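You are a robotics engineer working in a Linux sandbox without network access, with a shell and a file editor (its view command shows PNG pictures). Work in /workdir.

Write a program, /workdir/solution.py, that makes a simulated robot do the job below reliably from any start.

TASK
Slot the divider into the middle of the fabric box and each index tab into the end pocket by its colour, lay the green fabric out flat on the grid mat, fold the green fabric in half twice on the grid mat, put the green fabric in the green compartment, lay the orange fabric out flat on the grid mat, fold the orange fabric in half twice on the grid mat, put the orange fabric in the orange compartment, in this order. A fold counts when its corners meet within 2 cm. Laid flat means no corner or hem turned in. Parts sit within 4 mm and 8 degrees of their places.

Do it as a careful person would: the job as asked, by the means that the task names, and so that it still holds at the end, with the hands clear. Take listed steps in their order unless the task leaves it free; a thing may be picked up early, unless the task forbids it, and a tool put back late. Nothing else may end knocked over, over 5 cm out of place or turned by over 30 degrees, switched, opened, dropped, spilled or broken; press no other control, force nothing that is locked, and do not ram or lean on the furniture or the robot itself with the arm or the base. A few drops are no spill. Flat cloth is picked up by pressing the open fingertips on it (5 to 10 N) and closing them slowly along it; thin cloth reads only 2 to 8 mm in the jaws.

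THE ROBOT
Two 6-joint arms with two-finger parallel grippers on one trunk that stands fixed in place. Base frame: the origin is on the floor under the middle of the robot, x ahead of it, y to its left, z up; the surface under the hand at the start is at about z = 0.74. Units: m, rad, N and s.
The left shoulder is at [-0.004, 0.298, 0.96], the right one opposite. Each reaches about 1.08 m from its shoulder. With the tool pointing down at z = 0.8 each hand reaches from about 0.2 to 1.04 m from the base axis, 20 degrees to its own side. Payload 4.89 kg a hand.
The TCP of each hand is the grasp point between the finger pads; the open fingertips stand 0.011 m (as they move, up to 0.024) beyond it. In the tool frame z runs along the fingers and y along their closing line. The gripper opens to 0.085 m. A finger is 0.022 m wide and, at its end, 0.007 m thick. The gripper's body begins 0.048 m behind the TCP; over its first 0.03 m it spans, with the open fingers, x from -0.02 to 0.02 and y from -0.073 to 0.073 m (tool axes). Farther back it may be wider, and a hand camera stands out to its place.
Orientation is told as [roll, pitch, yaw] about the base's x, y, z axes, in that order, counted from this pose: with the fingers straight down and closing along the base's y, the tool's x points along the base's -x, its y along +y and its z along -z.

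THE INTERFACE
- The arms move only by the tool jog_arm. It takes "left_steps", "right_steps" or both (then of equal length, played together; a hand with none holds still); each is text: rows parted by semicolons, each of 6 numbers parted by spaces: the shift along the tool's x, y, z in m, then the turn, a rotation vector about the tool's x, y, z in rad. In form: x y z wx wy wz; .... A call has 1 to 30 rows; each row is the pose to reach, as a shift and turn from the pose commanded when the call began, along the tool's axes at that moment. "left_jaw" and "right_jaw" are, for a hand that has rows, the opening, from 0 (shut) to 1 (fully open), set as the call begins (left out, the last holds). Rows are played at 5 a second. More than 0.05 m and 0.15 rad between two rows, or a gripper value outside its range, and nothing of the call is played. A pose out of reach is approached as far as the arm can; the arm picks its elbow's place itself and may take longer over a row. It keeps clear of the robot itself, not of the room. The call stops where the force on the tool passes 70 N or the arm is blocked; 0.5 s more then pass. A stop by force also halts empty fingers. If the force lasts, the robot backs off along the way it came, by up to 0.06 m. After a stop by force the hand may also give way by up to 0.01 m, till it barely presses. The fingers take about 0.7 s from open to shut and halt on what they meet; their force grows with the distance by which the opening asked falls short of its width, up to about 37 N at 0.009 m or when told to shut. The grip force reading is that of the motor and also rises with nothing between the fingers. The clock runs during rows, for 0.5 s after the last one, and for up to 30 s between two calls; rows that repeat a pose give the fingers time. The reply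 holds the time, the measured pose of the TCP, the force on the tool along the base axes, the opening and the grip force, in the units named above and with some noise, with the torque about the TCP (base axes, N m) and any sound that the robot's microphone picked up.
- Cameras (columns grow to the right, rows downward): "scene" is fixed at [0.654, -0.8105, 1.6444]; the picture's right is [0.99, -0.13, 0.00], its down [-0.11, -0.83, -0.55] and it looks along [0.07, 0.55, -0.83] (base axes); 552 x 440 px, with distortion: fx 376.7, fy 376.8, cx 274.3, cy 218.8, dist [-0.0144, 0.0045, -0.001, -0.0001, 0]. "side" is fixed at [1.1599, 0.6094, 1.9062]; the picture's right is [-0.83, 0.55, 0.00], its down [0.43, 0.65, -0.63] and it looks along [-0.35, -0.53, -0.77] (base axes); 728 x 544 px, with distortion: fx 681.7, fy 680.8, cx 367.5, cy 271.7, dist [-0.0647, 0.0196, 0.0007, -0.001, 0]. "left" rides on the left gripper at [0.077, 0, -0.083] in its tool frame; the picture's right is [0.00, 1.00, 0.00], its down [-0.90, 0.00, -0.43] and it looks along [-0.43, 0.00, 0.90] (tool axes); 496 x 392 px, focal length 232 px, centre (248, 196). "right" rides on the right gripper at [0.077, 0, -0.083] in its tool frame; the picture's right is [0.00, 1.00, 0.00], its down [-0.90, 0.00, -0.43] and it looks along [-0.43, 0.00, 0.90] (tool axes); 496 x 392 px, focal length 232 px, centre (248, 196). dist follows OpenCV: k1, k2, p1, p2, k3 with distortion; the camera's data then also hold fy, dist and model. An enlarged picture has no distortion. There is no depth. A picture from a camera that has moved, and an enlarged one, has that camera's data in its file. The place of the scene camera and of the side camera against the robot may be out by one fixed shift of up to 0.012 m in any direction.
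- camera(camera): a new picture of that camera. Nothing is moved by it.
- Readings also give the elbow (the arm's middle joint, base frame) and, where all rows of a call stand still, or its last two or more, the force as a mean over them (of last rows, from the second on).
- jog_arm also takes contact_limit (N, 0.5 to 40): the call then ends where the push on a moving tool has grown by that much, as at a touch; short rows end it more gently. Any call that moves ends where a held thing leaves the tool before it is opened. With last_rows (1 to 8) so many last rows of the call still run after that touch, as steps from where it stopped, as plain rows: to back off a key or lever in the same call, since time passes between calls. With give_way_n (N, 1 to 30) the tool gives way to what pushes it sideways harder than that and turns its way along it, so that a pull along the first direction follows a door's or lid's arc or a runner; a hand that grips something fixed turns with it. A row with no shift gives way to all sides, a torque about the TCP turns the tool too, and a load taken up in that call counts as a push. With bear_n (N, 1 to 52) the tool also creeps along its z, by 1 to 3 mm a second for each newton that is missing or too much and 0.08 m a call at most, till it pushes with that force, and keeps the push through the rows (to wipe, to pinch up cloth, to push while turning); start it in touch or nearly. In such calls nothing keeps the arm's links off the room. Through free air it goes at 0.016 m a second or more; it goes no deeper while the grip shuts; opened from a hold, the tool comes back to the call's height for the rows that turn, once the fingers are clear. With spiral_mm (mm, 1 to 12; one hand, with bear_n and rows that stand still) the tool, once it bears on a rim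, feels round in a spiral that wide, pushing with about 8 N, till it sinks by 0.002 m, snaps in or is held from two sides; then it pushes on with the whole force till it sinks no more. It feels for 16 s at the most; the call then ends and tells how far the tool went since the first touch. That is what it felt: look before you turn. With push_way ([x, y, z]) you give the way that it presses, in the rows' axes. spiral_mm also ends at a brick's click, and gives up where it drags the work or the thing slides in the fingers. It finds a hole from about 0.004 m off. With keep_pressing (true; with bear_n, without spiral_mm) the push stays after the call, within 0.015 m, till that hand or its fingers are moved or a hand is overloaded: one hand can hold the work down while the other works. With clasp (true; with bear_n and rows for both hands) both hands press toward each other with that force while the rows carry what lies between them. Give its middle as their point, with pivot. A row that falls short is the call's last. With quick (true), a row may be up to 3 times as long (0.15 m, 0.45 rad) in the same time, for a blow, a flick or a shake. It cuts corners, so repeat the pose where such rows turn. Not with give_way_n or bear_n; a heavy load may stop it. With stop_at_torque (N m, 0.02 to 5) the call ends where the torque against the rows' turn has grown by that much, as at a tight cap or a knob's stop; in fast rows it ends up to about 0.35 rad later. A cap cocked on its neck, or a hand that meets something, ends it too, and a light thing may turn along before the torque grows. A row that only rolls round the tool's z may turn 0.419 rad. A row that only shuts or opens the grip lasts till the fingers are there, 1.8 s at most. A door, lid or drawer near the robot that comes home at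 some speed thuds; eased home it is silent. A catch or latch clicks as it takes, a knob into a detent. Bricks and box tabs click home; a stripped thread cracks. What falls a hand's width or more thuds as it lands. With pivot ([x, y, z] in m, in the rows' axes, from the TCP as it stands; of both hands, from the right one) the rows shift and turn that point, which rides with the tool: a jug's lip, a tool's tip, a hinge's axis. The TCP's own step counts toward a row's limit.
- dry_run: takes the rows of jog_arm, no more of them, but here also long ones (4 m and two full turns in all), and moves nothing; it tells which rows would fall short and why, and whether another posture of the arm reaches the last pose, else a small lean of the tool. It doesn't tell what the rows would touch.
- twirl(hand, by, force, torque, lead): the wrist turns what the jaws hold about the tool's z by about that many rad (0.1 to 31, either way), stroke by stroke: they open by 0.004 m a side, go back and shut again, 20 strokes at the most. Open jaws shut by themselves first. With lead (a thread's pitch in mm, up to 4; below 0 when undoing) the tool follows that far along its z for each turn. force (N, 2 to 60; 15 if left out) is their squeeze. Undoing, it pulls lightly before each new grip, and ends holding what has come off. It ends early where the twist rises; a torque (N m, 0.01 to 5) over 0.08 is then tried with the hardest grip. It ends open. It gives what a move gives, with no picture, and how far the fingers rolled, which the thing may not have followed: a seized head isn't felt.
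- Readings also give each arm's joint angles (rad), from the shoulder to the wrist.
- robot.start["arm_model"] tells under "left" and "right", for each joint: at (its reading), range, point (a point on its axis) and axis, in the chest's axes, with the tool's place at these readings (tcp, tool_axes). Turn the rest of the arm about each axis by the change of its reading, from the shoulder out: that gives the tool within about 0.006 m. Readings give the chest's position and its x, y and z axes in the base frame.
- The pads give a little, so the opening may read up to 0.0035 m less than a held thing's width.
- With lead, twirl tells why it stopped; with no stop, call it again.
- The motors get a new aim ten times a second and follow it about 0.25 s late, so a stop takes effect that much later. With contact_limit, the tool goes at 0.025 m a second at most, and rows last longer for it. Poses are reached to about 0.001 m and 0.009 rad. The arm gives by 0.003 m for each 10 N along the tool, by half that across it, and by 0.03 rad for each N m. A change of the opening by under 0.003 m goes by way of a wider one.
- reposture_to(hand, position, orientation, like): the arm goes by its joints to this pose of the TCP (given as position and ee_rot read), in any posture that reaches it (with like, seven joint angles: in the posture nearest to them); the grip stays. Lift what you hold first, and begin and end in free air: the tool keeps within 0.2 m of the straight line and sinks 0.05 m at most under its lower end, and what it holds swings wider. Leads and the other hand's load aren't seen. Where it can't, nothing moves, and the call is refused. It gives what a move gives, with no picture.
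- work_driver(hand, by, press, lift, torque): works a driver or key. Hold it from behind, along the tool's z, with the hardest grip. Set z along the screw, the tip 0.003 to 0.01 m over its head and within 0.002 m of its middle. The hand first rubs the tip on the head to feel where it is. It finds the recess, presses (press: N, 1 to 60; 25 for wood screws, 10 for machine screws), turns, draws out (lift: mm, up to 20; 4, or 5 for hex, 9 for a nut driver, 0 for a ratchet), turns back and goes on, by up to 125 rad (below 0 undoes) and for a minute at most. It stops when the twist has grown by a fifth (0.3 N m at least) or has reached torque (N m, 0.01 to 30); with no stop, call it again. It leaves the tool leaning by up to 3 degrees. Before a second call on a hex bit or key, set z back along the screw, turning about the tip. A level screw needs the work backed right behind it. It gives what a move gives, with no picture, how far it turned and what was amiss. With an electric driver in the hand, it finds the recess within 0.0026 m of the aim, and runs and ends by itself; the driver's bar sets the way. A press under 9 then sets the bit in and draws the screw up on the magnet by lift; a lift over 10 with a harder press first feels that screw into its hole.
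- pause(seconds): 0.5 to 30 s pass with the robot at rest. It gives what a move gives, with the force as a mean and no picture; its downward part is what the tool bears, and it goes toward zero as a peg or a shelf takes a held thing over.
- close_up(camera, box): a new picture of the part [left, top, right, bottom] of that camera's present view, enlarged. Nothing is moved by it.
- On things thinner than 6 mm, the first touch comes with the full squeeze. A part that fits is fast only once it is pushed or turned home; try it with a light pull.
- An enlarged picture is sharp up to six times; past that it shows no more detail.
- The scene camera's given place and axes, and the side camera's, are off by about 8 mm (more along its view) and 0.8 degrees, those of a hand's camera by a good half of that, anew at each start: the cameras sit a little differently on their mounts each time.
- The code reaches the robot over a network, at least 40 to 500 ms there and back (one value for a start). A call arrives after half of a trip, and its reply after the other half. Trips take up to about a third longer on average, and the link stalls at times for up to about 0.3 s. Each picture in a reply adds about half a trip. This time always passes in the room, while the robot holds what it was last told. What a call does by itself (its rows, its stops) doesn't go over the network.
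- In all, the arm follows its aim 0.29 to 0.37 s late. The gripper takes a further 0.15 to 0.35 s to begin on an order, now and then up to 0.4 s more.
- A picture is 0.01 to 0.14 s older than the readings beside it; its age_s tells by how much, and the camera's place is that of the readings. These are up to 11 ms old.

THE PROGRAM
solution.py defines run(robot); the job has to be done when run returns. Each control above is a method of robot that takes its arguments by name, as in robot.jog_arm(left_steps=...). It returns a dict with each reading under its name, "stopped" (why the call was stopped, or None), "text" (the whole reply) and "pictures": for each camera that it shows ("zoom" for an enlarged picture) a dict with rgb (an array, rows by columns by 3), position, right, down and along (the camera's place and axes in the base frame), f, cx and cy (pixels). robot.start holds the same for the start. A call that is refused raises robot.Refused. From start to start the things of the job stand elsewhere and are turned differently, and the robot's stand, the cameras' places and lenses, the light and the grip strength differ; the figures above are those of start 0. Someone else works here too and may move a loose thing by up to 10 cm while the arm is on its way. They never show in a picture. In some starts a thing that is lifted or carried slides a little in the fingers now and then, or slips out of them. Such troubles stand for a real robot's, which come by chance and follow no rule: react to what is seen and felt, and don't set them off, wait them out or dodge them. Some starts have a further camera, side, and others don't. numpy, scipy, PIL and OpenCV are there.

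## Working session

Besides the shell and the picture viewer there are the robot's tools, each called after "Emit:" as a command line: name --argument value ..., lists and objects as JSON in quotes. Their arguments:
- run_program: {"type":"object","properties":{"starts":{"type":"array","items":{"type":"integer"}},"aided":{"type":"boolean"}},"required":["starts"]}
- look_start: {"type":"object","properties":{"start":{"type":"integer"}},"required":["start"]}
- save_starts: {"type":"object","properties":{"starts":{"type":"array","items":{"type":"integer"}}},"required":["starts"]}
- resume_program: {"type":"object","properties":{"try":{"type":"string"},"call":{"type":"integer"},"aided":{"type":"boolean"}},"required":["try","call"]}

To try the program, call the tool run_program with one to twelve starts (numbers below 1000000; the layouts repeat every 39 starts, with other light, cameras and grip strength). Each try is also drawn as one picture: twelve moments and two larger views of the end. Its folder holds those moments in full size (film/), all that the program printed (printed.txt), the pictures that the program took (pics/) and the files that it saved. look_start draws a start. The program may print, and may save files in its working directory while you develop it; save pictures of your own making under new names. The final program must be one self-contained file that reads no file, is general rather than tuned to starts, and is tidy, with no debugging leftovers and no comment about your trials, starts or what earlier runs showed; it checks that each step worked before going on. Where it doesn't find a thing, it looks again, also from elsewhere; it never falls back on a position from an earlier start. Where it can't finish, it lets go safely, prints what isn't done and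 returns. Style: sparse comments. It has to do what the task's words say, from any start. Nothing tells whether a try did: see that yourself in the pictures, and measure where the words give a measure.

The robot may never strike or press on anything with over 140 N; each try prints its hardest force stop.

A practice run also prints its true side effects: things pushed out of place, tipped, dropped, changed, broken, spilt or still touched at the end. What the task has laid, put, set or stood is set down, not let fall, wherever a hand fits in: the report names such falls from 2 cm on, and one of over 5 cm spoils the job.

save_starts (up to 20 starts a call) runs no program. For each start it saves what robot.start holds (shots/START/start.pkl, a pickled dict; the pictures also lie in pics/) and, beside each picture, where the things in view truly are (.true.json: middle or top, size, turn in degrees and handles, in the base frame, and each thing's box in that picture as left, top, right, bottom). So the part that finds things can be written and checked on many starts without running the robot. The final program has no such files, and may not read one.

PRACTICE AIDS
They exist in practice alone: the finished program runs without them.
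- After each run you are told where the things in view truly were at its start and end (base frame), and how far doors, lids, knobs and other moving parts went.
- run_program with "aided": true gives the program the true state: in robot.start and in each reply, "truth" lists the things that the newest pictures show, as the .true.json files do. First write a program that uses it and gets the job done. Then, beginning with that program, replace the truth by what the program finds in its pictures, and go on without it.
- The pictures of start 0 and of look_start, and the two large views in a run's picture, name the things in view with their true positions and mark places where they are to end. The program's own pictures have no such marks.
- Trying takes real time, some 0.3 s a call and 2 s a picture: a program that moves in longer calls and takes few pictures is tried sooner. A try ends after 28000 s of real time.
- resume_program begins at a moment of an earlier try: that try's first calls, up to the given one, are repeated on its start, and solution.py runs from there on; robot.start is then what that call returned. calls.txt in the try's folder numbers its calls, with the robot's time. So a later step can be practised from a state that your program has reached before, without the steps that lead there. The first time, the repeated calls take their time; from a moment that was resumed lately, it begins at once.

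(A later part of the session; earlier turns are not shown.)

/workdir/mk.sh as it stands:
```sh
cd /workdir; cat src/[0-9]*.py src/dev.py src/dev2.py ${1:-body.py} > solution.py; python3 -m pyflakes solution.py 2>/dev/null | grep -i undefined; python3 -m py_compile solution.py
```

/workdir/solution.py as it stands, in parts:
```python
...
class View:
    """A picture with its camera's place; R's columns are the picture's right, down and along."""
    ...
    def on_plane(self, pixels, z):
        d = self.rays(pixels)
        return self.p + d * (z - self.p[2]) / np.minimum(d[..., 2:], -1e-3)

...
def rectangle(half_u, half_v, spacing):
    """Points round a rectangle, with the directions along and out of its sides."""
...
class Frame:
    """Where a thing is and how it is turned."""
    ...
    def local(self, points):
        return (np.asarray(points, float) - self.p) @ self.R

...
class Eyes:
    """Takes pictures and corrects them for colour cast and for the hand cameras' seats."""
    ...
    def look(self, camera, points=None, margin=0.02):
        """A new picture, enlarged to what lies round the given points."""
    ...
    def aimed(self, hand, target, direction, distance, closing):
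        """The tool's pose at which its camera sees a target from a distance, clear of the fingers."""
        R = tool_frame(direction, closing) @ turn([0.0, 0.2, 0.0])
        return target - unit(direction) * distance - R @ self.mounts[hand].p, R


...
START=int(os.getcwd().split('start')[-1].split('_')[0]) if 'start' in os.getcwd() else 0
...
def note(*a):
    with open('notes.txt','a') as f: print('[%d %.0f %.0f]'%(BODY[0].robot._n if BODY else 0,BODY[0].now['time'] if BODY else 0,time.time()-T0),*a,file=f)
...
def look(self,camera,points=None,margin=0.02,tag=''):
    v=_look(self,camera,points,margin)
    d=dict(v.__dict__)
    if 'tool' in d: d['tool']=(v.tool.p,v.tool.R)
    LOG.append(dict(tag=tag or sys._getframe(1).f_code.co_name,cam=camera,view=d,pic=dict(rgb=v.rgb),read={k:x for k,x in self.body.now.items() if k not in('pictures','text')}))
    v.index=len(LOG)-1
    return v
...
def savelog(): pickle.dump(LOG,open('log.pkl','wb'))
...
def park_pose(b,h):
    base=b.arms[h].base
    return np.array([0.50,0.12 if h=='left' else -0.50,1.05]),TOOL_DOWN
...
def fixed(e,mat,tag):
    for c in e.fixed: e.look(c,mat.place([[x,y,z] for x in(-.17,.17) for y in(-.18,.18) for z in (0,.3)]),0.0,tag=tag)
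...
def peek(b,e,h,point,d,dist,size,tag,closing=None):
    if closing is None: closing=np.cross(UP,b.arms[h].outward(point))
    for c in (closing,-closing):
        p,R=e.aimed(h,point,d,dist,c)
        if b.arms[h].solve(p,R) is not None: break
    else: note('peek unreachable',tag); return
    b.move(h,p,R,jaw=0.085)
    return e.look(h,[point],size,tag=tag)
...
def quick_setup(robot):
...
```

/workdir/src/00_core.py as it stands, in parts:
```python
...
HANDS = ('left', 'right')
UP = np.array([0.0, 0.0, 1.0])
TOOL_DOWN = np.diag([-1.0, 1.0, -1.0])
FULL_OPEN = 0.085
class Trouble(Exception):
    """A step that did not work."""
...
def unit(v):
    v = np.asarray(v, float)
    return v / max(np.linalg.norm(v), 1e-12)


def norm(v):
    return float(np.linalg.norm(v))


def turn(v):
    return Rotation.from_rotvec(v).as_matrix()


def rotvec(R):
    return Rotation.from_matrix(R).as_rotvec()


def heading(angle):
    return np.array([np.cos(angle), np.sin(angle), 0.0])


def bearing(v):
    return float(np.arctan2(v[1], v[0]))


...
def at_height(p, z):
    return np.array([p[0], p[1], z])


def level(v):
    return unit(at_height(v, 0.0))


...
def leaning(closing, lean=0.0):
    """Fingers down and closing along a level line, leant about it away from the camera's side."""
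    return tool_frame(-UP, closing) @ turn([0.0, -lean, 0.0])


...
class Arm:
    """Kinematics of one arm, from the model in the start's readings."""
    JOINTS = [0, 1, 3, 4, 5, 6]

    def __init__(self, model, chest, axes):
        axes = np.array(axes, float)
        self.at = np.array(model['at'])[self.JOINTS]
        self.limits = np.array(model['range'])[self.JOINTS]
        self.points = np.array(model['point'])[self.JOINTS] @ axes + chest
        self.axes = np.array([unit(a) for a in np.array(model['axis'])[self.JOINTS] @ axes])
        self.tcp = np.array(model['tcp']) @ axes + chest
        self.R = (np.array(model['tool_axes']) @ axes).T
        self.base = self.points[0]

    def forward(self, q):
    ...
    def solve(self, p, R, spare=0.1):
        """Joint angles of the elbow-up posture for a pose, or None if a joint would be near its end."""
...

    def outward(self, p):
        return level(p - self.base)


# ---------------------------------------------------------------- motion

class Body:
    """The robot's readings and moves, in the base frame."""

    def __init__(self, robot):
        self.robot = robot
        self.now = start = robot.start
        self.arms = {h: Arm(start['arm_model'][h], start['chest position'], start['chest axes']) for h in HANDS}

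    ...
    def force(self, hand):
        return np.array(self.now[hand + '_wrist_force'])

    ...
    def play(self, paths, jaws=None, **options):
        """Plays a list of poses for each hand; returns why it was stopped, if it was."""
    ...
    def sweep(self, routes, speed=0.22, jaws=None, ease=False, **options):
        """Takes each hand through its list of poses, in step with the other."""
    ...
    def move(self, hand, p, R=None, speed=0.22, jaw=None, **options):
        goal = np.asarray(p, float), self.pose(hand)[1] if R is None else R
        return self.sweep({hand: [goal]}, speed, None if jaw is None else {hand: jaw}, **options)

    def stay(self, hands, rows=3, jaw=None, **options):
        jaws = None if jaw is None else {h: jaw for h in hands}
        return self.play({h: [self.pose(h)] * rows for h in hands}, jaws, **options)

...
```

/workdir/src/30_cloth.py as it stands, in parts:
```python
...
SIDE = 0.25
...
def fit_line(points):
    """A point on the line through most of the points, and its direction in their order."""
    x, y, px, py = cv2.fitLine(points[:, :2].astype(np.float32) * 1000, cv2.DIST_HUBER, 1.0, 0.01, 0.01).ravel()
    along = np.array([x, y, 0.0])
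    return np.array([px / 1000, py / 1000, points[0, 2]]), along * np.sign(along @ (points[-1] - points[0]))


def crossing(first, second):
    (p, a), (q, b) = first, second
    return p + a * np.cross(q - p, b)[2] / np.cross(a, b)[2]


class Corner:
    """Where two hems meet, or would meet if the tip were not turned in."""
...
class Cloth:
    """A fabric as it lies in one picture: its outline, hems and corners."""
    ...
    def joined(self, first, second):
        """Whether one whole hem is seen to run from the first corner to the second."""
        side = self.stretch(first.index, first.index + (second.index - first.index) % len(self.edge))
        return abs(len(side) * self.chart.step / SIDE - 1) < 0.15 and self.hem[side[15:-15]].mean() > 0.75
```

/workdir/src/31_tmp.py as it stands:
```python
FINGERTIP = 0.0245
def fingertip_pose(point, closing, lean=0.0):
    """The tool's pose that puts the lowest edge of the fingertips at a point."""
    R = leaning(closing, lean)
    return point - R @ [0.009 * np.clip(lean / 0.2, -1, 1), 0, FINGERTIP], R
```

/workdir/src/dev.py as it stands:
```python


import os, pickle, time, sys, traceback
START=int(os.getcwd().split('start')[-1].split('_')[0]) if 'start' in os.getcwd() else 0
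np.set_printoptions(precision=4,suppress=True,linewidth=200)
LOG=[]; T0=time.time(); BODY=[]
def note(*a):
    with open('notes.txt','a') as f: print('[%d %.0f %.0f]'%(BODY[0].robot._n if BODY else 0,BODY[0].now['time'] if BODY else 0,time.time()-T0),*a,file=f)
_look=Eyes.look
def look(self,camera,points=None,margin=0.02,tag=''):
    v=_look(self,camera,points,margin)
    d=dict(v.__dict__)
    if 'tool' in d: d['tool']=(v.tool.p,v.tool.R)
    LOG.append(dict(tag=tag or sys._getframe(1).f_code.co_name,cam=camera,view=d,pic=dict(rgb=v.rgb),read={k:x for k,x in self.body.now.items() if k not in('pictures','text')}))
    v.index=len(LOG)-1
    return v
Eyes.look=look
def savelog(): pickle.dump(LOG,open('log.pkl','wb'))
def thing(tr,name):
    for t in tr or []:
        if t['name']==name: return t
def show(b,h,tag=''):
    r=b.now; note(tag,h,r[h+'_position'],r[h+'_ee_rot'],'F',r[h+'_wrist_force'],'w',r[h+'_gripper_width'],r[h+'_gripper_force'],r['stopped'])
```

View /workdir/view/a.png

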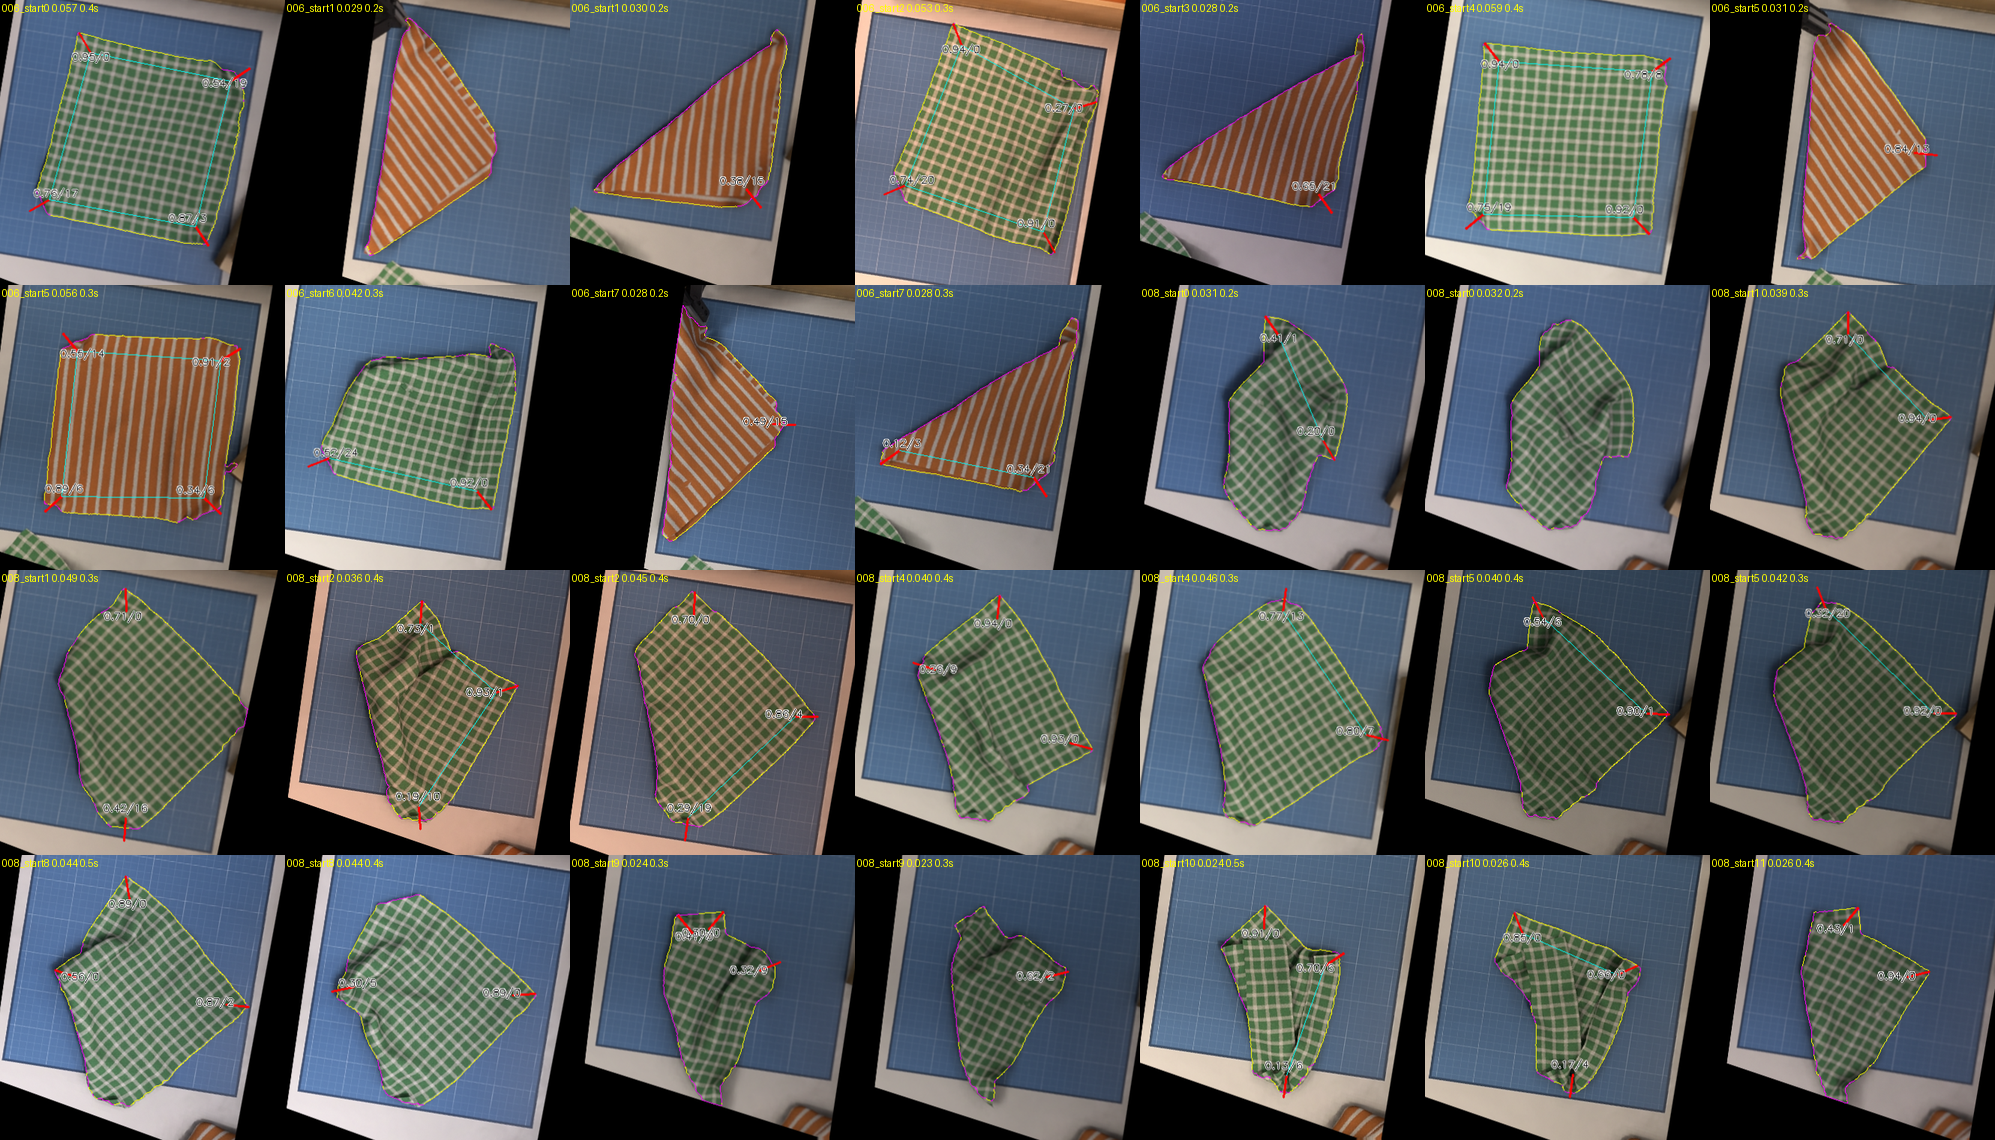

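```bash
cd /workdir && rm src/31_tmp.py && python3 - <<'E'
s=open('src/00_core.py').read()
s=s.replace('''    def outward(self, p):
        return level(p - self.base)
''','''    def outward(self, p):
        return level(p - self.base)

    def balls(self, p, R):
        """The forearm, wrist and hand at a pose as rows of centre and radius; None if out of reach."""
        q = self.solve(p, R)
        if q is None:
            return None
        joints = np.vstack([self.forward(q)[2][2:], p - 0.13 * R[:, 2]])
        links = np.vstack([np.linspace(a, b, 2 + int(norm(b - a) / 0.04)) for a, b in zip(joints, joints[1:])])
        return np.vstack([np.column_stack([links, np.full(len(links), 0.052)]),
                          np.column_stack([p + self.HAND[:, :3] @ R.T, self.HAND[:, 3]])])
''').replace('''    JOINTS = [0, 1, 3, 4, 5, 6]
''','''    JOINTS = [0, 1, 3, 4, 5, 6]
    HAND = np.array([[0, 0, 0.008, 0.016], [0, -0.03, -0.04, 0.025], [0, 0.03, -0.04, 0.025], [0, 0, -0.085, 0.043],
                     [0.077, 0, -0.088, 0.028], [-0.042, 0, -0.075, 0.024]])
''')
s+='''
    def room(self, poses):
        """The gap between the arms with both hands at these poses; negative if one is out of reach."""
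        left, right = (self.arms[hand].balls(*poses[hand]) for hand in HANDS)
        if left is None or right is None:
            return -1.0
        return float((np.linalg.norm(left[:, None, :3] - right[:, :3], axis=2) - left[:, 3:] - right[:, 3]).min())
'''
open('src/00_core.py','w').write(s)
E
cat > src/40_fabric.py <<'E'


# ---------------------------------------------------------------- handling the fabrics

FINGERTIP = 0.0245
PLEAT = 0.028
DEPTH = 0.032
HOLDING = 0.0007


def raised(pose, by):
    return pose[0] + by * UP, pose[1]


class Grip:
    """One hand's pinch: the fingers close along 'inward', which points to the bulk of the cloth."""

    def __init__(self, arm, hand, point, inward, side=1, tilt=0.0):
        self.arm, self.hand, self.point, self.inward, self.side, self.tilt = arm, hand, point, inward, side, tilt

    def pose(self, point=None, inward=None, down=True):
        """The fingertips at a point, leant out no more than the reach asks; None if that does not help."""
        point, inward = (self.point, self.inward) if point is None else (point, inward)
        closing, out = self.side * inward, self.arm.outward(point)
        axis = inward * np.sign(np.cross(out, inward)[2]) if down else np.cross(UP, out)
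        for lean in (0.0, 0.08, 0.16, 0.25, 0.35) + (() if down else (0.5, 0.65, 0.8)):
            R = turn(-axis * lean) @ leaning(closing, self.tilt)
            p = point - R @ [-0.009 * np.clip(R[2, 0] / 0.2, -1, 1), 0, FINGERTIP]
            if all(self.arm.solve(p + rise * UP, R) is not None for rise in ((0, 0.06) if down else (0,))):
                return p, R
        return None


class Fabric:
    """Spreads one fabric on the mat, folds it and puts it away."""

    def __init__(self, cell, colour):
        self.cell, self.body, self.eyes, self.mat, self.colour = cell, cell.body, cell.eyes, cell.mat, colour
        self.held = {}

    def flat(self, point):
        return at_height(point, self.mat.p[2])

    def survey(self, near=None, tag='survey'):
        near = self.mat.p if near is None else self.flat(near)
        out = self.body.arms['right'].outward(near)
        pose = self.eyes.aimed('right', near, 0.1 * out - UP, 0.42, self.mat.R[:, 1])
        self.body.sweep({'right': [pose], 'left': [self.cell.park('left')]}, jaws={hand: FULL_OPEN for hand in HANDS})
        view = self.eyes.look('right', near + rectangle(0.18, 0.2, 0.05)[0] @ self.mat.R.T, 0.0, tag=tag)
        return Cloth(view, self.colour, near + 0.002 * UP, free=self.cell.free)

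    def grips(self, wanted, tilts=(0.0,)):
        """The best grips for a list of (point, inward), one for each hand, with the gap they leave between the arms."""
        best = (-np.inf, None)
        for hands in ([('right',)] if len(wanted) == 1 else [HANDS, HANDS[::-1]]):
            for sides, tilt in itertools.product(itertools.product((1, -1), repeat=len(hands)), tilts):
                grips = {}
                for hand, side, (point, inward), (other, _) in zip(hands, sides, wanted, wanted[::-1]):
                    away = np.sign(leaning(side * inward)[:, 0] @ (point - other))
                    grips[hand] = Grip(self.body.arms[hand], hand, self.flat(point), inward, side, tilt * away)
                poses = {hand: grip.pose() for hand, grip in grips.items()}
                if None in poses.values():
                    continue
                room = self.body.room(poses) if len(hands) == 2 else 1.0
                twist = sum(abs(self.body.arms[hand].solve(*pose)[5]) for hand, pose in poses.items())
                score = min(room, 0.06) - 0.003 * twist - 0.3 * sum(1 + R[2, 2] for _, R in poses.values())
                if room > 0.015 and score > best[0]:
                    best = (score, grips)
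        return best[1]

    def press(self, force, rows, jaw=None):
        self.body.stay(list(self.held), rows, jaw, bear_n=force)

    def pinch(self, grips, opening=PLEAT, force=7):
        body, self.held = self.body, dict(grips)
        poses = {hand: grip.pose() for hand, grip in grips.items()}
        body.sweep({hand: [raised(pose, 0.06)] for hand, pose in poses.items()}, jaws={hand: opening for hand in grips})
        body.sweep({hand: [raised(pose, 0.004)] for hand, pose in poses.items()}, 0.12)
        self.press(force, 4)
        self.press(force, 5, 0.0)
        body.sweep({hand: [raised(body.pose(hand), 0.025)] for hand in grips}, 0.1)
        note('pinched', [(h, body.width(h), body.now[h + '_gripper_force']) for h in grips])
        self.check_hold()

    def check_hold(self):
        if any(self.body.width(hand) < HOLDING for hand in self.held):
            raise Trouble('the %s fabric is not in the fingers' % self.colour)

    def carry(self, stations, speed=0.2, **options):
        """Takes the held points through stations, each a dict of hand: (point, inward)."""
        routes = {hand: [grip.pose(*s[hand], down=s[hand][0][2] < self.mat.p[2] + 0.03) for s in stations]
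                  for hand, grip in self.held.items()}
        if any(pose is None for route in routes.values() for pose in route):
            raise Trouble('the way with the %s fabric is out of reach' % self.colour)
        stopped = self.body.sweep(routes, speed, **options)
        self.check_hold()
        return stopped

    def smooth_out(self, force=3, opening=PLEAT + 0.008):
        """Undoes the pleats: opens the fingers while they press, and draws the slack outward."""
        body = self.body
        self.press(force, 3)
        self.press(force, 5, opening)
        paths = {}
        for hand, grip in self.held.items():
            p, R = body.pose(hand)
            paths[hand] = [(p - grip.side * level(R[:, 1]) * s * (opening / 2 + 0.003), R) for s in np.linspace(0.25, 1, 4)]
        body.play(paths, bear_n=force)
        self.let_go(opening)

    def let_go(self, opening):
        self.body.sweep({hand: [raised(self.body.pose(hand), 0.06)] for hand in self.held}, 0.15, {hand: opening for hand in self.held})
        self.held = {}

    def set_down(self):
        """Lowers whatever is still held onto the mat and opens the fingers."""
        body = self.body
        holding = [hand for hand in self.held if body.width(hand) > HOLDING]
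        body.sweep({hand: [raised(body.pose(hand), 0.0 if hand in holding else 0.05)] for hand in self.held})
        if holding:
            self.held = {hand: self.held[hand] for hand in holding}
            body.sweep({hand: [raised(body.pose(hand), self.mat.p[2] + 0.04 - body.pose(hand)[0][2])] for hand in holding}, contact_limit=None)
            body.stay(holding, 3, 0.04)
        self.let_go(0.04)

    def draw_out(self, corner, swing=0.0):
        """Hangs the fabric from one point and trails it across the mat."""
        grips = self.grips([(corner.tip + corner.inward * (DEPTH + corner.missing / 2), corner.inward)])
        if grips is None:
            raise Trouble('the %s fabric is out of reach' % self.colour)
        self.pinch(grips)
        grip, place = grips['right'], self.mat.place
        inward = turn(swing * UP) @ self.mat.R[:, 1]
        lifted = grip.point + level(place([0, 0, 0]) - grip.point) * 0.03 + 0.3 * UP
        self.carry([{'right': (lifted, grip.inward)}, {'right': (place([-0.01, 0.16, 0.33]), inward)}], ease=True)
        self.carry([{'right': (place([-0.01, v, z]), inward)} for v, z in ((0.13, 0.29), (-0.13, 0.05), (-0.17, 0.012), (-0.16, 0.003))], 0.13)
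        self.smooth_out()

    def pair(self, middle, angle, span, height, inwards):
        """A station with the left hand and the right a span apart, on a line turned from the mat's width."""
        frame = Frame.flat(self.mat.place([*middle, height]), bearing(self.mat.R[:, 0]) + angle)
        return {hand: (frame.place([0, sign * span / 2, 0]), frame.R @ inwards[hand]) for hand, sign in zip(HANDS, (1, -1))}

    def lay_out(self, grips, joined):
        """Hangs the fabric from two corners and lays it down with its lower hem trailing."""
        self.pinch(grips)
        across = level(grips['left'].point - grips['right'].point)
        lead = -np.sign(sum(np.cross(grip.inward, across)[2] for grip in grips.values()))
        inwards = {hand: unit([-lead, -sign, 0]) for hand, sign in zip(HANDS, (1, -1))}
        span = SIDE - np.sqrt(2) * (DEPTH + PLEAT / 2)
        station = lambda u, z, wide=0.0: self.pair((lead * u, 0.01), 0.0, span + wide, z, inwards)
        self.carry([station(-0.05, 0.27, -0.012)], ease=True)
        for wide in np.arange(-0.006, 0.035, 0.006):
            self.carry([station(-0.05, 0.27, wide)])
            pull = (self.body.force('right') - self.body.force('left')) @ self.mat.R[:, 1] / 2
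            note('pull', wide, pull)
            if pull > 1.5:
                break
        wide -= 0.003
        start = -0.21 if lead > 0 else -0.17
        self.carry([station(start, 0.25, wide), station(start, 0.21, wide)], ease=True)
        self.cell.snapshot('sheet')
        self.carry([station(u, z, wide) for u, z in ((0.06, 0.045), (0.1, 0.012), (0.092, 0.003))], 0.12)
        self.smooth_out()

    def is_flat(self, cloth):
        corners = sorted(cloth.corners[:4], key=lambda c: c.index)
        return (len(corners) == 4 and cloth.area > 0.95 * SIDE ** 2 and max(c.missing for c in corners) < 0.006
                and all(abs(norm(a.tip - b.tip) - SIDE) < 0.012 for a, b in zip(corners, corners[1:] + corners[:1])))

    def spread(self, near, tries=6):
        cloth, swings = self.survey(near), itertools.cycle(self.cell.swings)
        for _ in range(tries):
            note('cloth', cloth.area, [(self.mat.local(c.tip)[:2], round(c.merit, 2), round(c.missing, 3)) for c in cloth.corners])
            if self.is_flat(cloth):
                return cloth
            pairs = []
            for a, b in itertools.permutations([c for c in cloth.corners if c.merit > 0.35], 2):
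                if cloth.joined(a, b):
                    grips = self.grips([(c.tip + c.inward * DEPTH, c.inward) for c in (a, b)])
                    if grips:
                        pairs.append((a.merit + b.merit, len(pairs), grips))
            try:
                if pairs:
                    note('lay_out')
                    self.lay_out(max(pairs)[2], True)
                else:
                    swing = next(swings)
                    note('draw_out', swing)
                    self.draw_out(cloth.corners[0] if cloth.corners else cloth.point(), swing)
            except Trouble as trouble:
                note(trouble)
                self.set_down()
            cloth = self.survey()
        note('cloth', cloth.area, [(self.mat.local(c.tip)[:2], round(c.merit, 2), round(c.missing, 3)) for c in cloth.corners])
        return cloth

    def halve(self, box, angle, middle, lead, hands=2, force=7):
        """Lifts the fabric by its middle line, so that the halves hang together, and lays them down as one."""
        centre, along, length, width = box
        across, span = np.cross(UP, along), width - 0.03
        if hands == 2:
            grips = self.grips([(centre + sign * across * span / 2, along) for sign in (1, -1)], (0.0, 0.15, 0.3))
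            if grips is None:
                raise Trouble('the fold is out of reach')
            line = level(grips['left'].point - grips['right'].point)
            sense = np.sign(np.cross(along, line)[2])
        else:
            grips, span, sense = self.grips([(centre, along)]), 0.0, np.sign(along @ turn(angle * UP) @ self.mat.R[:, 0])
        self.pinch(grips, force=force)
        hang = (length - PLEAT) / 2
        inwards = {hand: np.array([sense, 0, 0]) for hand in HANDS}
        way = lead * heading(angle)[:2]
        station = lambda s, z: self.pair(middle + way * s, angle, span, z, inwards)
        self.carry([{hand: (grip.point + (hang + 0.025) * UP, grip.inward) for hand, grip in grips.items()}], 0.12)
        self.carry([station(-hang / 2 - 0.05, hang + 0.025)], ease=True)
        self.cell.snapshot('halves')
        self.carry([station(s, z) for s, z in ((-hang / 2 - 0.03, hang - 0.005), (hang / 2 - 0.035, 0.035), (hang / 2 - 0.005, 0.006))], 0.1)
        self.body.stay(list(self.held), 3, 0.03)
        self.let_go(0.03)

    def stow(self, spine, inward, floor, way):
        grips = {'left': Grip(self.body.arms['left'], 'left', self.flat(spine + inward * 0.012), inward)}
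        grip = grips['left']
        grip.side = min((1, -1), key=lambda s: abs(self.body.arms['left'].solve(self.mat.place([-0.05, 0.1, 0.03]), leaning(s * inward))[5]))
        self.pinch(grips, 0.036)
        self.carry([{'left': (grip.point + 0.06 * UP + inward * 0.02, inward)}, {'left': (grip.point + 0.19 * UP + inward * 0.05, inward)},
                    {'left': (floor - way * 0.06 + 0.2 * UP, -way)}], ease=True)
        self.cell.snapshot('packet')
        self.carry([{'left': (floor + way * s + z * UP, -way)} for s, z in ((-0.062, 0.112), (-0.045, 0.09), (0.025, 0.035), (0.047, 0.008))], 0.08)
        self.body.stay(['left'], 3, 0.022)
        self.let_go(0.022)
E
cat >> src/30_cloth.py <<'E'

    def point(self):
        """The sharpest point of the outline, for want of a true corner."""
        before, after = (np.roll(self.edge, k, 0) - self.edge for k in (30, -30))
        depth = np.cross(after, before)[:, 2] / np.linalg.norm(after - before, axis=1)
        i = int(np.argmax(np.where(self.seen, depth, -1)))
        return Corner(self.edge[i], level(before[i] + after[i]), i)

    def box(self, direction):
        """Middle, axis, length and width of the rectangle that the outline fills, with the axis nearest a direction."""
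        points = cv2.boxPoints(cv2.minAreaRect(self.edge[:, :2].astype(np.float32)))
        points = np.column_stack([points, np.full(4, self.edge[0, 2])])
        lines = []
        for a, b in zip(points, np.roll(points, -1, 0)):
            off = np.abs(np.cross(self.edge - a, unit(b - a))[:, 2])
            share = (self.edge - a) @ (b - a) / norm(b - a) ** 2
            lines.append(fit_line(self.edge[(off < 0.03) & (np.abs(share - 0.5) < 0.35)]))
        points = np.array([crossing(a, b) for a, b in zip(lines, lines[1:] + lines[:1])])
        first, second = (points[1] - points[0] + points[2] - points[3]) / 2, (points[3] - points[0] + points[2] - points[1]) / 2
        first, second = sorted([first, second], key=lambda v: -abs(unit(v) @ direction))
        return points.mean(0), np.cross(unit(second), UP) * np.sign(np.cross(unit(second), UP) @ direction), norm(first), norm(second)
E
sed -i 's/, contact_limit=None)/)/' src/40_fabric.py
cat > body.py <<'E'
class Cell:
    def __init__(s,robot):
        s.body,s.eyes,s.mat=quick_setup(robot)
    def park(s,h): return park_pose(s.body,h)
    def free(s,p): return s.mat.local(p)[...,1]<0.19
    def snapshot(s,tag):
        c=s.eyes.fixed[-1]; s.eyes.look(c,[s.body.pose(h)[0]+dz*UP for h in HANDS for dz in (0,-0.25) if s.body.width(h)<0.02],0.08,tag=tag)
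def closeups(f,pts,tag):
    b,e=f.body,f.eyes
    for p in pts: peek(b,e,'right',p,-UP+0.5*b.arms['right'].outward(p),0.2,0.045,tag)
def chain(robot):
    global DEPTH,PLEAT
    cell=Cell(robot); mat=cell.mat; U,V=mat.R[:,0],mat.R[:,1]
    col=['green','orange'][START%2]; k=START//2
    cell.swings=list(np.roll([0,np.pi/2,np.pi],-(k%3))) if col=='orange' else [0,np.pi/2]
    DEPTH=[0.032,0.026][k//3%2]
    f=Fabric(cell,col)
    cloth=f.spread(np.array([.62,-.47,.74] if col=='green' else [.79,-.56,.74]),tries=4)
    if cloth.area<0.054: return
    box=cloth.box(U); note('box',box)
    f.halve(box,-0.7,np.array([-0.02,0.02]),-1)
    cloth=f.survey(tag='fold1'); a=turn(-0.7*UP); box=cloth.box(a@V); note('box',box)
    f.halve(box,0.85,np.array([-0.04,0.05]),1,hands=2-k%2)
    cloth=f.survey(tag='fold2'); a=turn(0.85*UP)@U; box=cloth.box(a); note('box',box)
    closeups(f,[box[0]-box[1]*box[2]/2+s*np.cross(UP,box[1])*box[3]/2 for s in(1,-1)],'fold2c')
    cell.body.move('right',*cell.park('right'))
    floor=np.array([.719,.069,.746] if col=='green' else [.891,.042,.746])
    f.stow(box[0]+box[1]*box[2]/2,-box[1],floor,V)
    peek(cell.body,cell.eyes,'left',floor,-UP+0.3*cell.body.arms['left'].outward(floor),0.25,0.1,'stowed')
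def run(robot):
    try: chain(robot)
    except Exception: note(traceback.format_exc())
    savelog()
E
cat > tools/fake.py <<'E'
"""Kinematics-only stand-in, to catch plain coding errors before a real try."""
from lib import *
class Fake:
    class Refused(Exception): pass
    def __init__(s,n=0):
        s.start=start(n); s.r=dict(s.start); s._n=0; s.b=Body(s); s.mount=Eyes(s.b).mounts; s.scenes=[]; s.k=0; s.minroom=1
    def jog_arm(s,**k):
        s._n+=1; s.r=dict(s.r); n=0; s.b.now=s.r; allp={h:[s.b.pose(h)] for h in HANDS}
        for h in HANDS:
            if h+'_steps' not in k: continue
            rows=np.array([r.split() for r in k[h+'_steps'].split(';')],float); n=len(rows); assert n<=30
            s.b.now=s.r; p,R=s.b.pose(h); last=(p,R); lq=s.b.joints(h)
            for r in rows:
                P,Q=p+R@r[:3],R@turn(r[3:]); m=3 if k.get('quick') else 1
                assert norm(P-last[0])<=.05*m and norm(rotvec(last[1].T@Q))<=.15*m,(h,'step',norm(P-last[0]),norm(rotvec(last[1].T@Q)))
                q=s.b.arms[h].solve(P,Q,spare=0.0)
                if q is None: print('  UNREACHABLE',s._n,h,P)
                else:
                    if np.abs(q-lq)[:5].max()>.8: print('  JUMP',s._n,h,lq,q)
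                    lq=q; pts=s.b.arms[h].forward(q)[2]
                    if pts[3:,2].min()<.87: print('  LOW WRIST',s._n,h,pts[3:].round(2).tolist())
                last=(P,Q); allp[h].append(last)
            s.r[h+'_position']=[round(float(x),5) for x in P]; s.r[h+'_ee_rot']=[round(float(x),5) for x in Rotation.from_matrix(Q@TOOL_DOWN).as_euler('xyz')]; s.r[h+'_joint angles']=list(np.insert(lq,2,0))
            if h+'_jaw' in k:
                if k[h+'_jaw']>0 and s.r[h+'_gripper_width']<.003: s.pending=True
                s.r[h+'_gripper_width']=max(k[h+'_jaw']*.085,.002)
        rm=[s.b.room({h:allp[h][min(i,len(allp[h])-1)] for h in HANDS}) for i in range(0,n+1,2)]; rm=[x for x in rm if x>-1]
        if rm and min(rm)<0.015: print('  ROOM',s._n,round(min(rm),3))
        if getattr(s,'pending',0): s.k+=1; s.pending=False
        s.r['time']+=n/5+.8; return s.r
    def pause(s,seconds): s._n+=1; s.r['time']+=seconds+.5; return s.r
    def camera(s,camera): return s.close_up(camera,None)
    def close_up(s,camera,box):
        s._n+=1; pic=dict(s.start['pictures'][camera]); s.b.now=s.r
        if camera in HANDS:
            F=Frame(*s.b.pose(camera)).holding(s.mount[camera]); pic.update(position=F.p,right=F.R[:,0],down=F.R[:,1],along=F.R[:,2])
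        v=View(pic); px=np.stack(np.meshgrid(np.arange(v.size[0]),np.arange(v.size[1])),-1); M=Frame.flat([.725,-.226,.74],np.radians(-9))
        l=M.local(v.on_plane(px,.74)); im=np.full(pic['rgb'].shape,150,np.uint8)
        im[(np.abs(l[...,0])<.16)&(np.abs(l[...,1])<.175)]=(70,105,150)
        if s.scenes and s._n>6:
            u,w,a,hu,hv,cut=s.scenes[min(s.k,len(s.scenes)-1)]; c=Frame.flat([u,w,0],a).local(l)
            m=(np.abs(c[...,0])<hu)&(np.abs(c[...,1])<hv)&(c[...,0]+c[...,1]>-cut)
            im[m]=(70,120,70) if s.green else (170,95,55); im[m&((c[...,0]+1)%.018<.005)]=150
        pic['rgb']=cv2.GaussianBlur(im,(0,0),.6); return dict(pictures={camera:pic})
E
cat > tools/fakerun.py <<'E'
import sys,os; sys.path.insert(0,'/workdir/tools')
from fake import *
os.makedirs('/tmp/fk',exist_ok=True); os.chdir('/tmp/fk')
for n in map(int,sys.argv[1:]):
    if os.path.exists('notes.txt'): os.remove('notes.txt')
    G={}; exec(compile(open('/workdir/solution.py').read(),'sol','exec'),G); G['START']=n
    f=Fake(n); f.green=n%2==0
    f.scenes=[(-.06,-.26,1,.05,.05,1) if f.green else (.1,-.33,-1.3,.05,.05,1),(0,-.02,-.78 if n%4<2 else 2.36,.125,.125,.1),(0,0,0,.125,.125,1),(-.02,.02,-.7,.063,.125,1),(-.04,.05,.85,.063,.063,1)]
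    G['run'](f); print(os.popen("grep -v -E 'pinched|pull' notes.txt | cut -c1-200").read())
E
sh mk.sh; python3 tools/fakerun.py 0 3 2>&1 | tail -70
```

```text
  UNREACHABLE 41 left [ 0.8528 -0.1161  0.8283]
  ROOM 49 0.003
  UNREACHABLE 63 left [ 0.8528 -0.1161  0.8283]
[8 14 2] cloth 0.009514 [(array([-0.0466, -0.3279]), np.float64(0.97), 0.0), (array([ 0.0054, -0.2498]), np.float64(0.95), np.float64(0.001)), (array([-0.0766, -0.1967]), np.float64(0.94), np.float64(
[8 14 3] draw_out 0
[21 42 5] cloth 0.051252 [(array([ 0.0013, -0.1953]), np.float64(0.93), np.float64(0.001)), (array([-0.0048,  0.153 ]), np.float64(0.92), 0.0), (array([ 0.1731, -0.0208]), np.float64(0.91), 0.0)]
[21 42 6] lay_out
[43 77 8] cloth 0.060725999999999995 [(array([0.1147, 0.1236]), np.float64(0.96), 0.0), (array([-0.1232, -0.1243]), np.float64(0.95), np.float64(0.0)), (array([-0.1246,  0.1232]), np.float64(0.94), np
[43 77 10] lay_out
[65 114 12] cloth 0.03139 [(array([0.0119, 0.1536]), np.float64(0.95), np.float64(0.0)), (array([-0.0529, -0.1146]), np.float64(0.94), np.float64(0.001)), (array([-0.1476, -0.0339]), np.float64(0.94),
[65 114 13] lay_out
[87 151 16] cloth 0.015872999999999998 [(array([-0.1265,  0.0433]), np.float64(0.93), np.float64(0.0)), (array([-0.045 ,  0.1373]), np.float64(0.93), np.float64(0.0)), (array([-0.0341, -0.0381]), np.f

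  ROOM 50 0.01
[8 15 2] cloth 0.009158999999999999 [(array([ 0.0666, -0.3842]), np.float64(0.91), 0.0), (array([ 0.1327, -0.2695]), np.float64(0.91), 0.0), (array([ 0.0409, -0.2954]), np.float64(0.9), np.float64(0.0
[8 15 4] draw_out 1.5707963267948966
[22 45 5] cloth 0.050852999999999995 [(array([-0.0026,  0.1539]), np.float64(0.96), 0.0), (array([ 0.0002, -0.1944]), np.float64(0.95), 0.0), (array([-0.1756, -0.0208]), np.float64(0.95), np.float64(0
[22 45 6] lay_out
[44 82 9] cloth 0.059697 [(array([ 0.1154, -0.1225]), np.float64(0.95), 0.0), (array([-0.1234, -0.1243]), np.float64(0.95), np.float64(0.0)), (array([-0.1249,  0.1227]), np.float64(0.94), np.float64(0
[44 82 11] lay_out
[66 120 13] cloth 0.031258999999999995 [(array([-0.0521, -0.1144]), np.float64(0.95), np.float64(0.001)), (array([-0.1477, -0.0343]), np.float64(0.95), np.float64(0.002)), (array([0.1065, 0.0731]), np
[66 120 13] lay_out
[88 156 16] cloth 0.015674999999999998 [(array([-0.1267,  0.0431]), np.float64(0.97), np.float64(0.001)), (array([-0.0454,  0.1372]), np.float64(0.94), np.float64(0.002)), (array([0.047 , 0.0544]), np
```

```bash
cd /workdir && sed -i 's/im\[m&((c\[...,0\]+1)%.018<.005)\]=150/im[m\&((c[...,0]+hu)%.018>.009)\&((c[...,0]+hu)%.018<.014)\&(c[...,0]<hu-.008)]=150/' tools/fake.py && python3 - <<'E'
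s=open('src/40_fabric.py').read()
s=s.replace("if all(self.arm.solve(p + rise * UP, R) is not None for rise in ((0, 0.06) if down else (0,))):","if self.arm.solve(p + (0.06 * UP if down else 0.025 * out), R) is not None:")
open('src/40_fabric.py','w').write(s)
E
sh mk.sh; python3 tools/fakerun.py 0 3 2>&1 | cut -c1-150| tail -70
```

```text
[8 14 2] cloth 0.010046 [(array([ 0.0077, -0.2455]), np.float64(0.95), 0.0), (array([-0.0466, -0.3285]), np.float64(0.95), np.float64(0.0)), (array([-
[8 14 3] draw_out 0
[16 38 4] the way with the green fabric is out of reach
[22 50 4] cloth 0.051275 [(array([ 0.0012, -0.194 ]), np.float64(0.94), 0.0), (array([ 0.1746, -0.0213]), np.float64(0.93), np.float64(0.0)), (array([
[22 50 5] draw_out 1.5707963267948966
[35 79 6] cloth 0.062001 [(array([-0.1232, -0.1242]), np.float64(0.95), np.float64(0.0)), (array([0.125 , 0.1237]), np.float64(0.94), np.float64(0.002
[35 79 6] box (array([ 0.725, -0.226,  0.742]), array([ 0.9878, -0.1556,  0.    ]), 0.24800502854747938, 0.2480632841428426)
[48 103 10] box (array([ 0.7084, -0.2032,  0.742 ]), array([ 0.7567,  0.6538, -0.    ]), 0.24931716156182934, 0.12692874270643498)
[48 103 11] Traceback (most recent call last):
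  File "sol", line 1043, in run
  File "sol", line 1035, in chain
  File "sol", line 841, in halve
Trouble: the fold is out of reach


[8 15 2] cloth 0.009734999999999999 [(array([ 0.0691, -0.3895]), np.float64(0.92), 0.0), (array([ 0.1577, -0.3651]), np.float64(0.91), 0.0), (array([ 
[8 15 4] draw_out 1.5707963267948966
[22 45 5] cloth 0.050853999999999996 [(array([-0.1755, -0.0203]), np.float64(0.96), np.float64(0.0)), (array([-0.0019,  0.1547]), np.float64(0.95), np
[22 45 5] lay_out
[44 82 8] cloth 0.061924999999999994 [(array([ 0.1234, -0.124 ]), np.float64(0.94), np.float64(0.0)), (array([-0.1234, -0.1243]), np.float64(0.94), np
[44 82 8] box (array([ 0.7248, -0.2261,  0.742 ]), array([ 0.988 , -0.1542,  0.    ]), 0.24794287110445426, 0.2477637567263258)
[57 106 12] box (array([ 0.7083, -0.2033,  0.742 ]), array([ 0.755 ,  0.6557, -0.    ]), 0.2483447775196936, 0.12486926060845999)
[70 126 13] box (array([ 0.6932, -0.1707,  0.742 ]), array([ 0.7694,  0.6388, -0.    ]), 0.12486371280511986, 0.12465569983426414)
[85 151 15] peek unreachable stowed
```

```bash
cd /workdir && cat > /tmp/z.py <<'E'
import sys; sys.path.insert(0,'/workdir/tools')
from fake import *
f=Fake(0); b=f.b; M=Frame.flat([.725,-.226,.74],np.radians(-9))
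print(b.arms['right'].limits.T, b.arms['left'].limits.T)
for ang in (0.4,0.85,1.2,0):
  al=M.R@heading(ang); ac=np.cross(UP,al); c=M.place([-.02,.02,0])
  for tilt in (0,.15,.3,.45):
    o=[]
    for sl,sr in itertools.product((1,-1),repeat=2):
        P={}
        for h,s,g in (('left',sl,1),('right',sr,-1)):
            away=np.sign(leaning(s*al)[:,0]@(ac*g))
            P[h]=Grip(b.arms[h],h,c+g*ac*.047,al,s,tilt*away).pose()
        o.append(round(b.room(P),3) if None not in P.values() else None)
    print(ang,tilt,o, P['left'][1][:,2]@ac)
E
python3 /tmp/z.py
```

```text
[[-2.9671 -1.6581  0.0349 -1.1519 -2.9671 -3.0543]
 [ 2.9671  1.9548  2.8623  4.7648  2.9671  3.0543]] [[-2.9671 -1.6581  0.0349 -1.1519 -2.9671 -3.0543]
 [ 2.9671  1.9548  2.8623  4.7648  2.9671  3.0543]]
0.4 0 [-0.054, -0.038, -0.054, -0.054] 0.0
0.4 0.15 [-0.033, -0.021, -0.031, -0.033] -0.14943813247359922
0.4 0.3 [-0.018, 0.007, -0.052, -0.018] -0.2955202066613396
0.4 0.45 [0.016, 0.041, -0.019, 0.016] -0.4349655341112303
0.85 0 [-0.054, -0.038, -0.054, -0.054] 0.0
0.85 0.15 [-0.033, -0.021, -0.031, -0.033] -0.14943813247359922
0.85 0.3 [-0.018, 0.007, -0.052, -0.018] -0.29552020666133955
0.85 0.45 [0.016, 0.041, -0.019, 0.016] -0.43496553411123023Traceback (most recent call last):
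  File "/tmp/z.py", line 15, in <module>
    print(ang,tilt,o, P['left'][1][:,2]@ac)
                      ~~~~~~~~~^^^
TypeError: 'NoneType' object is not subscriptable
```

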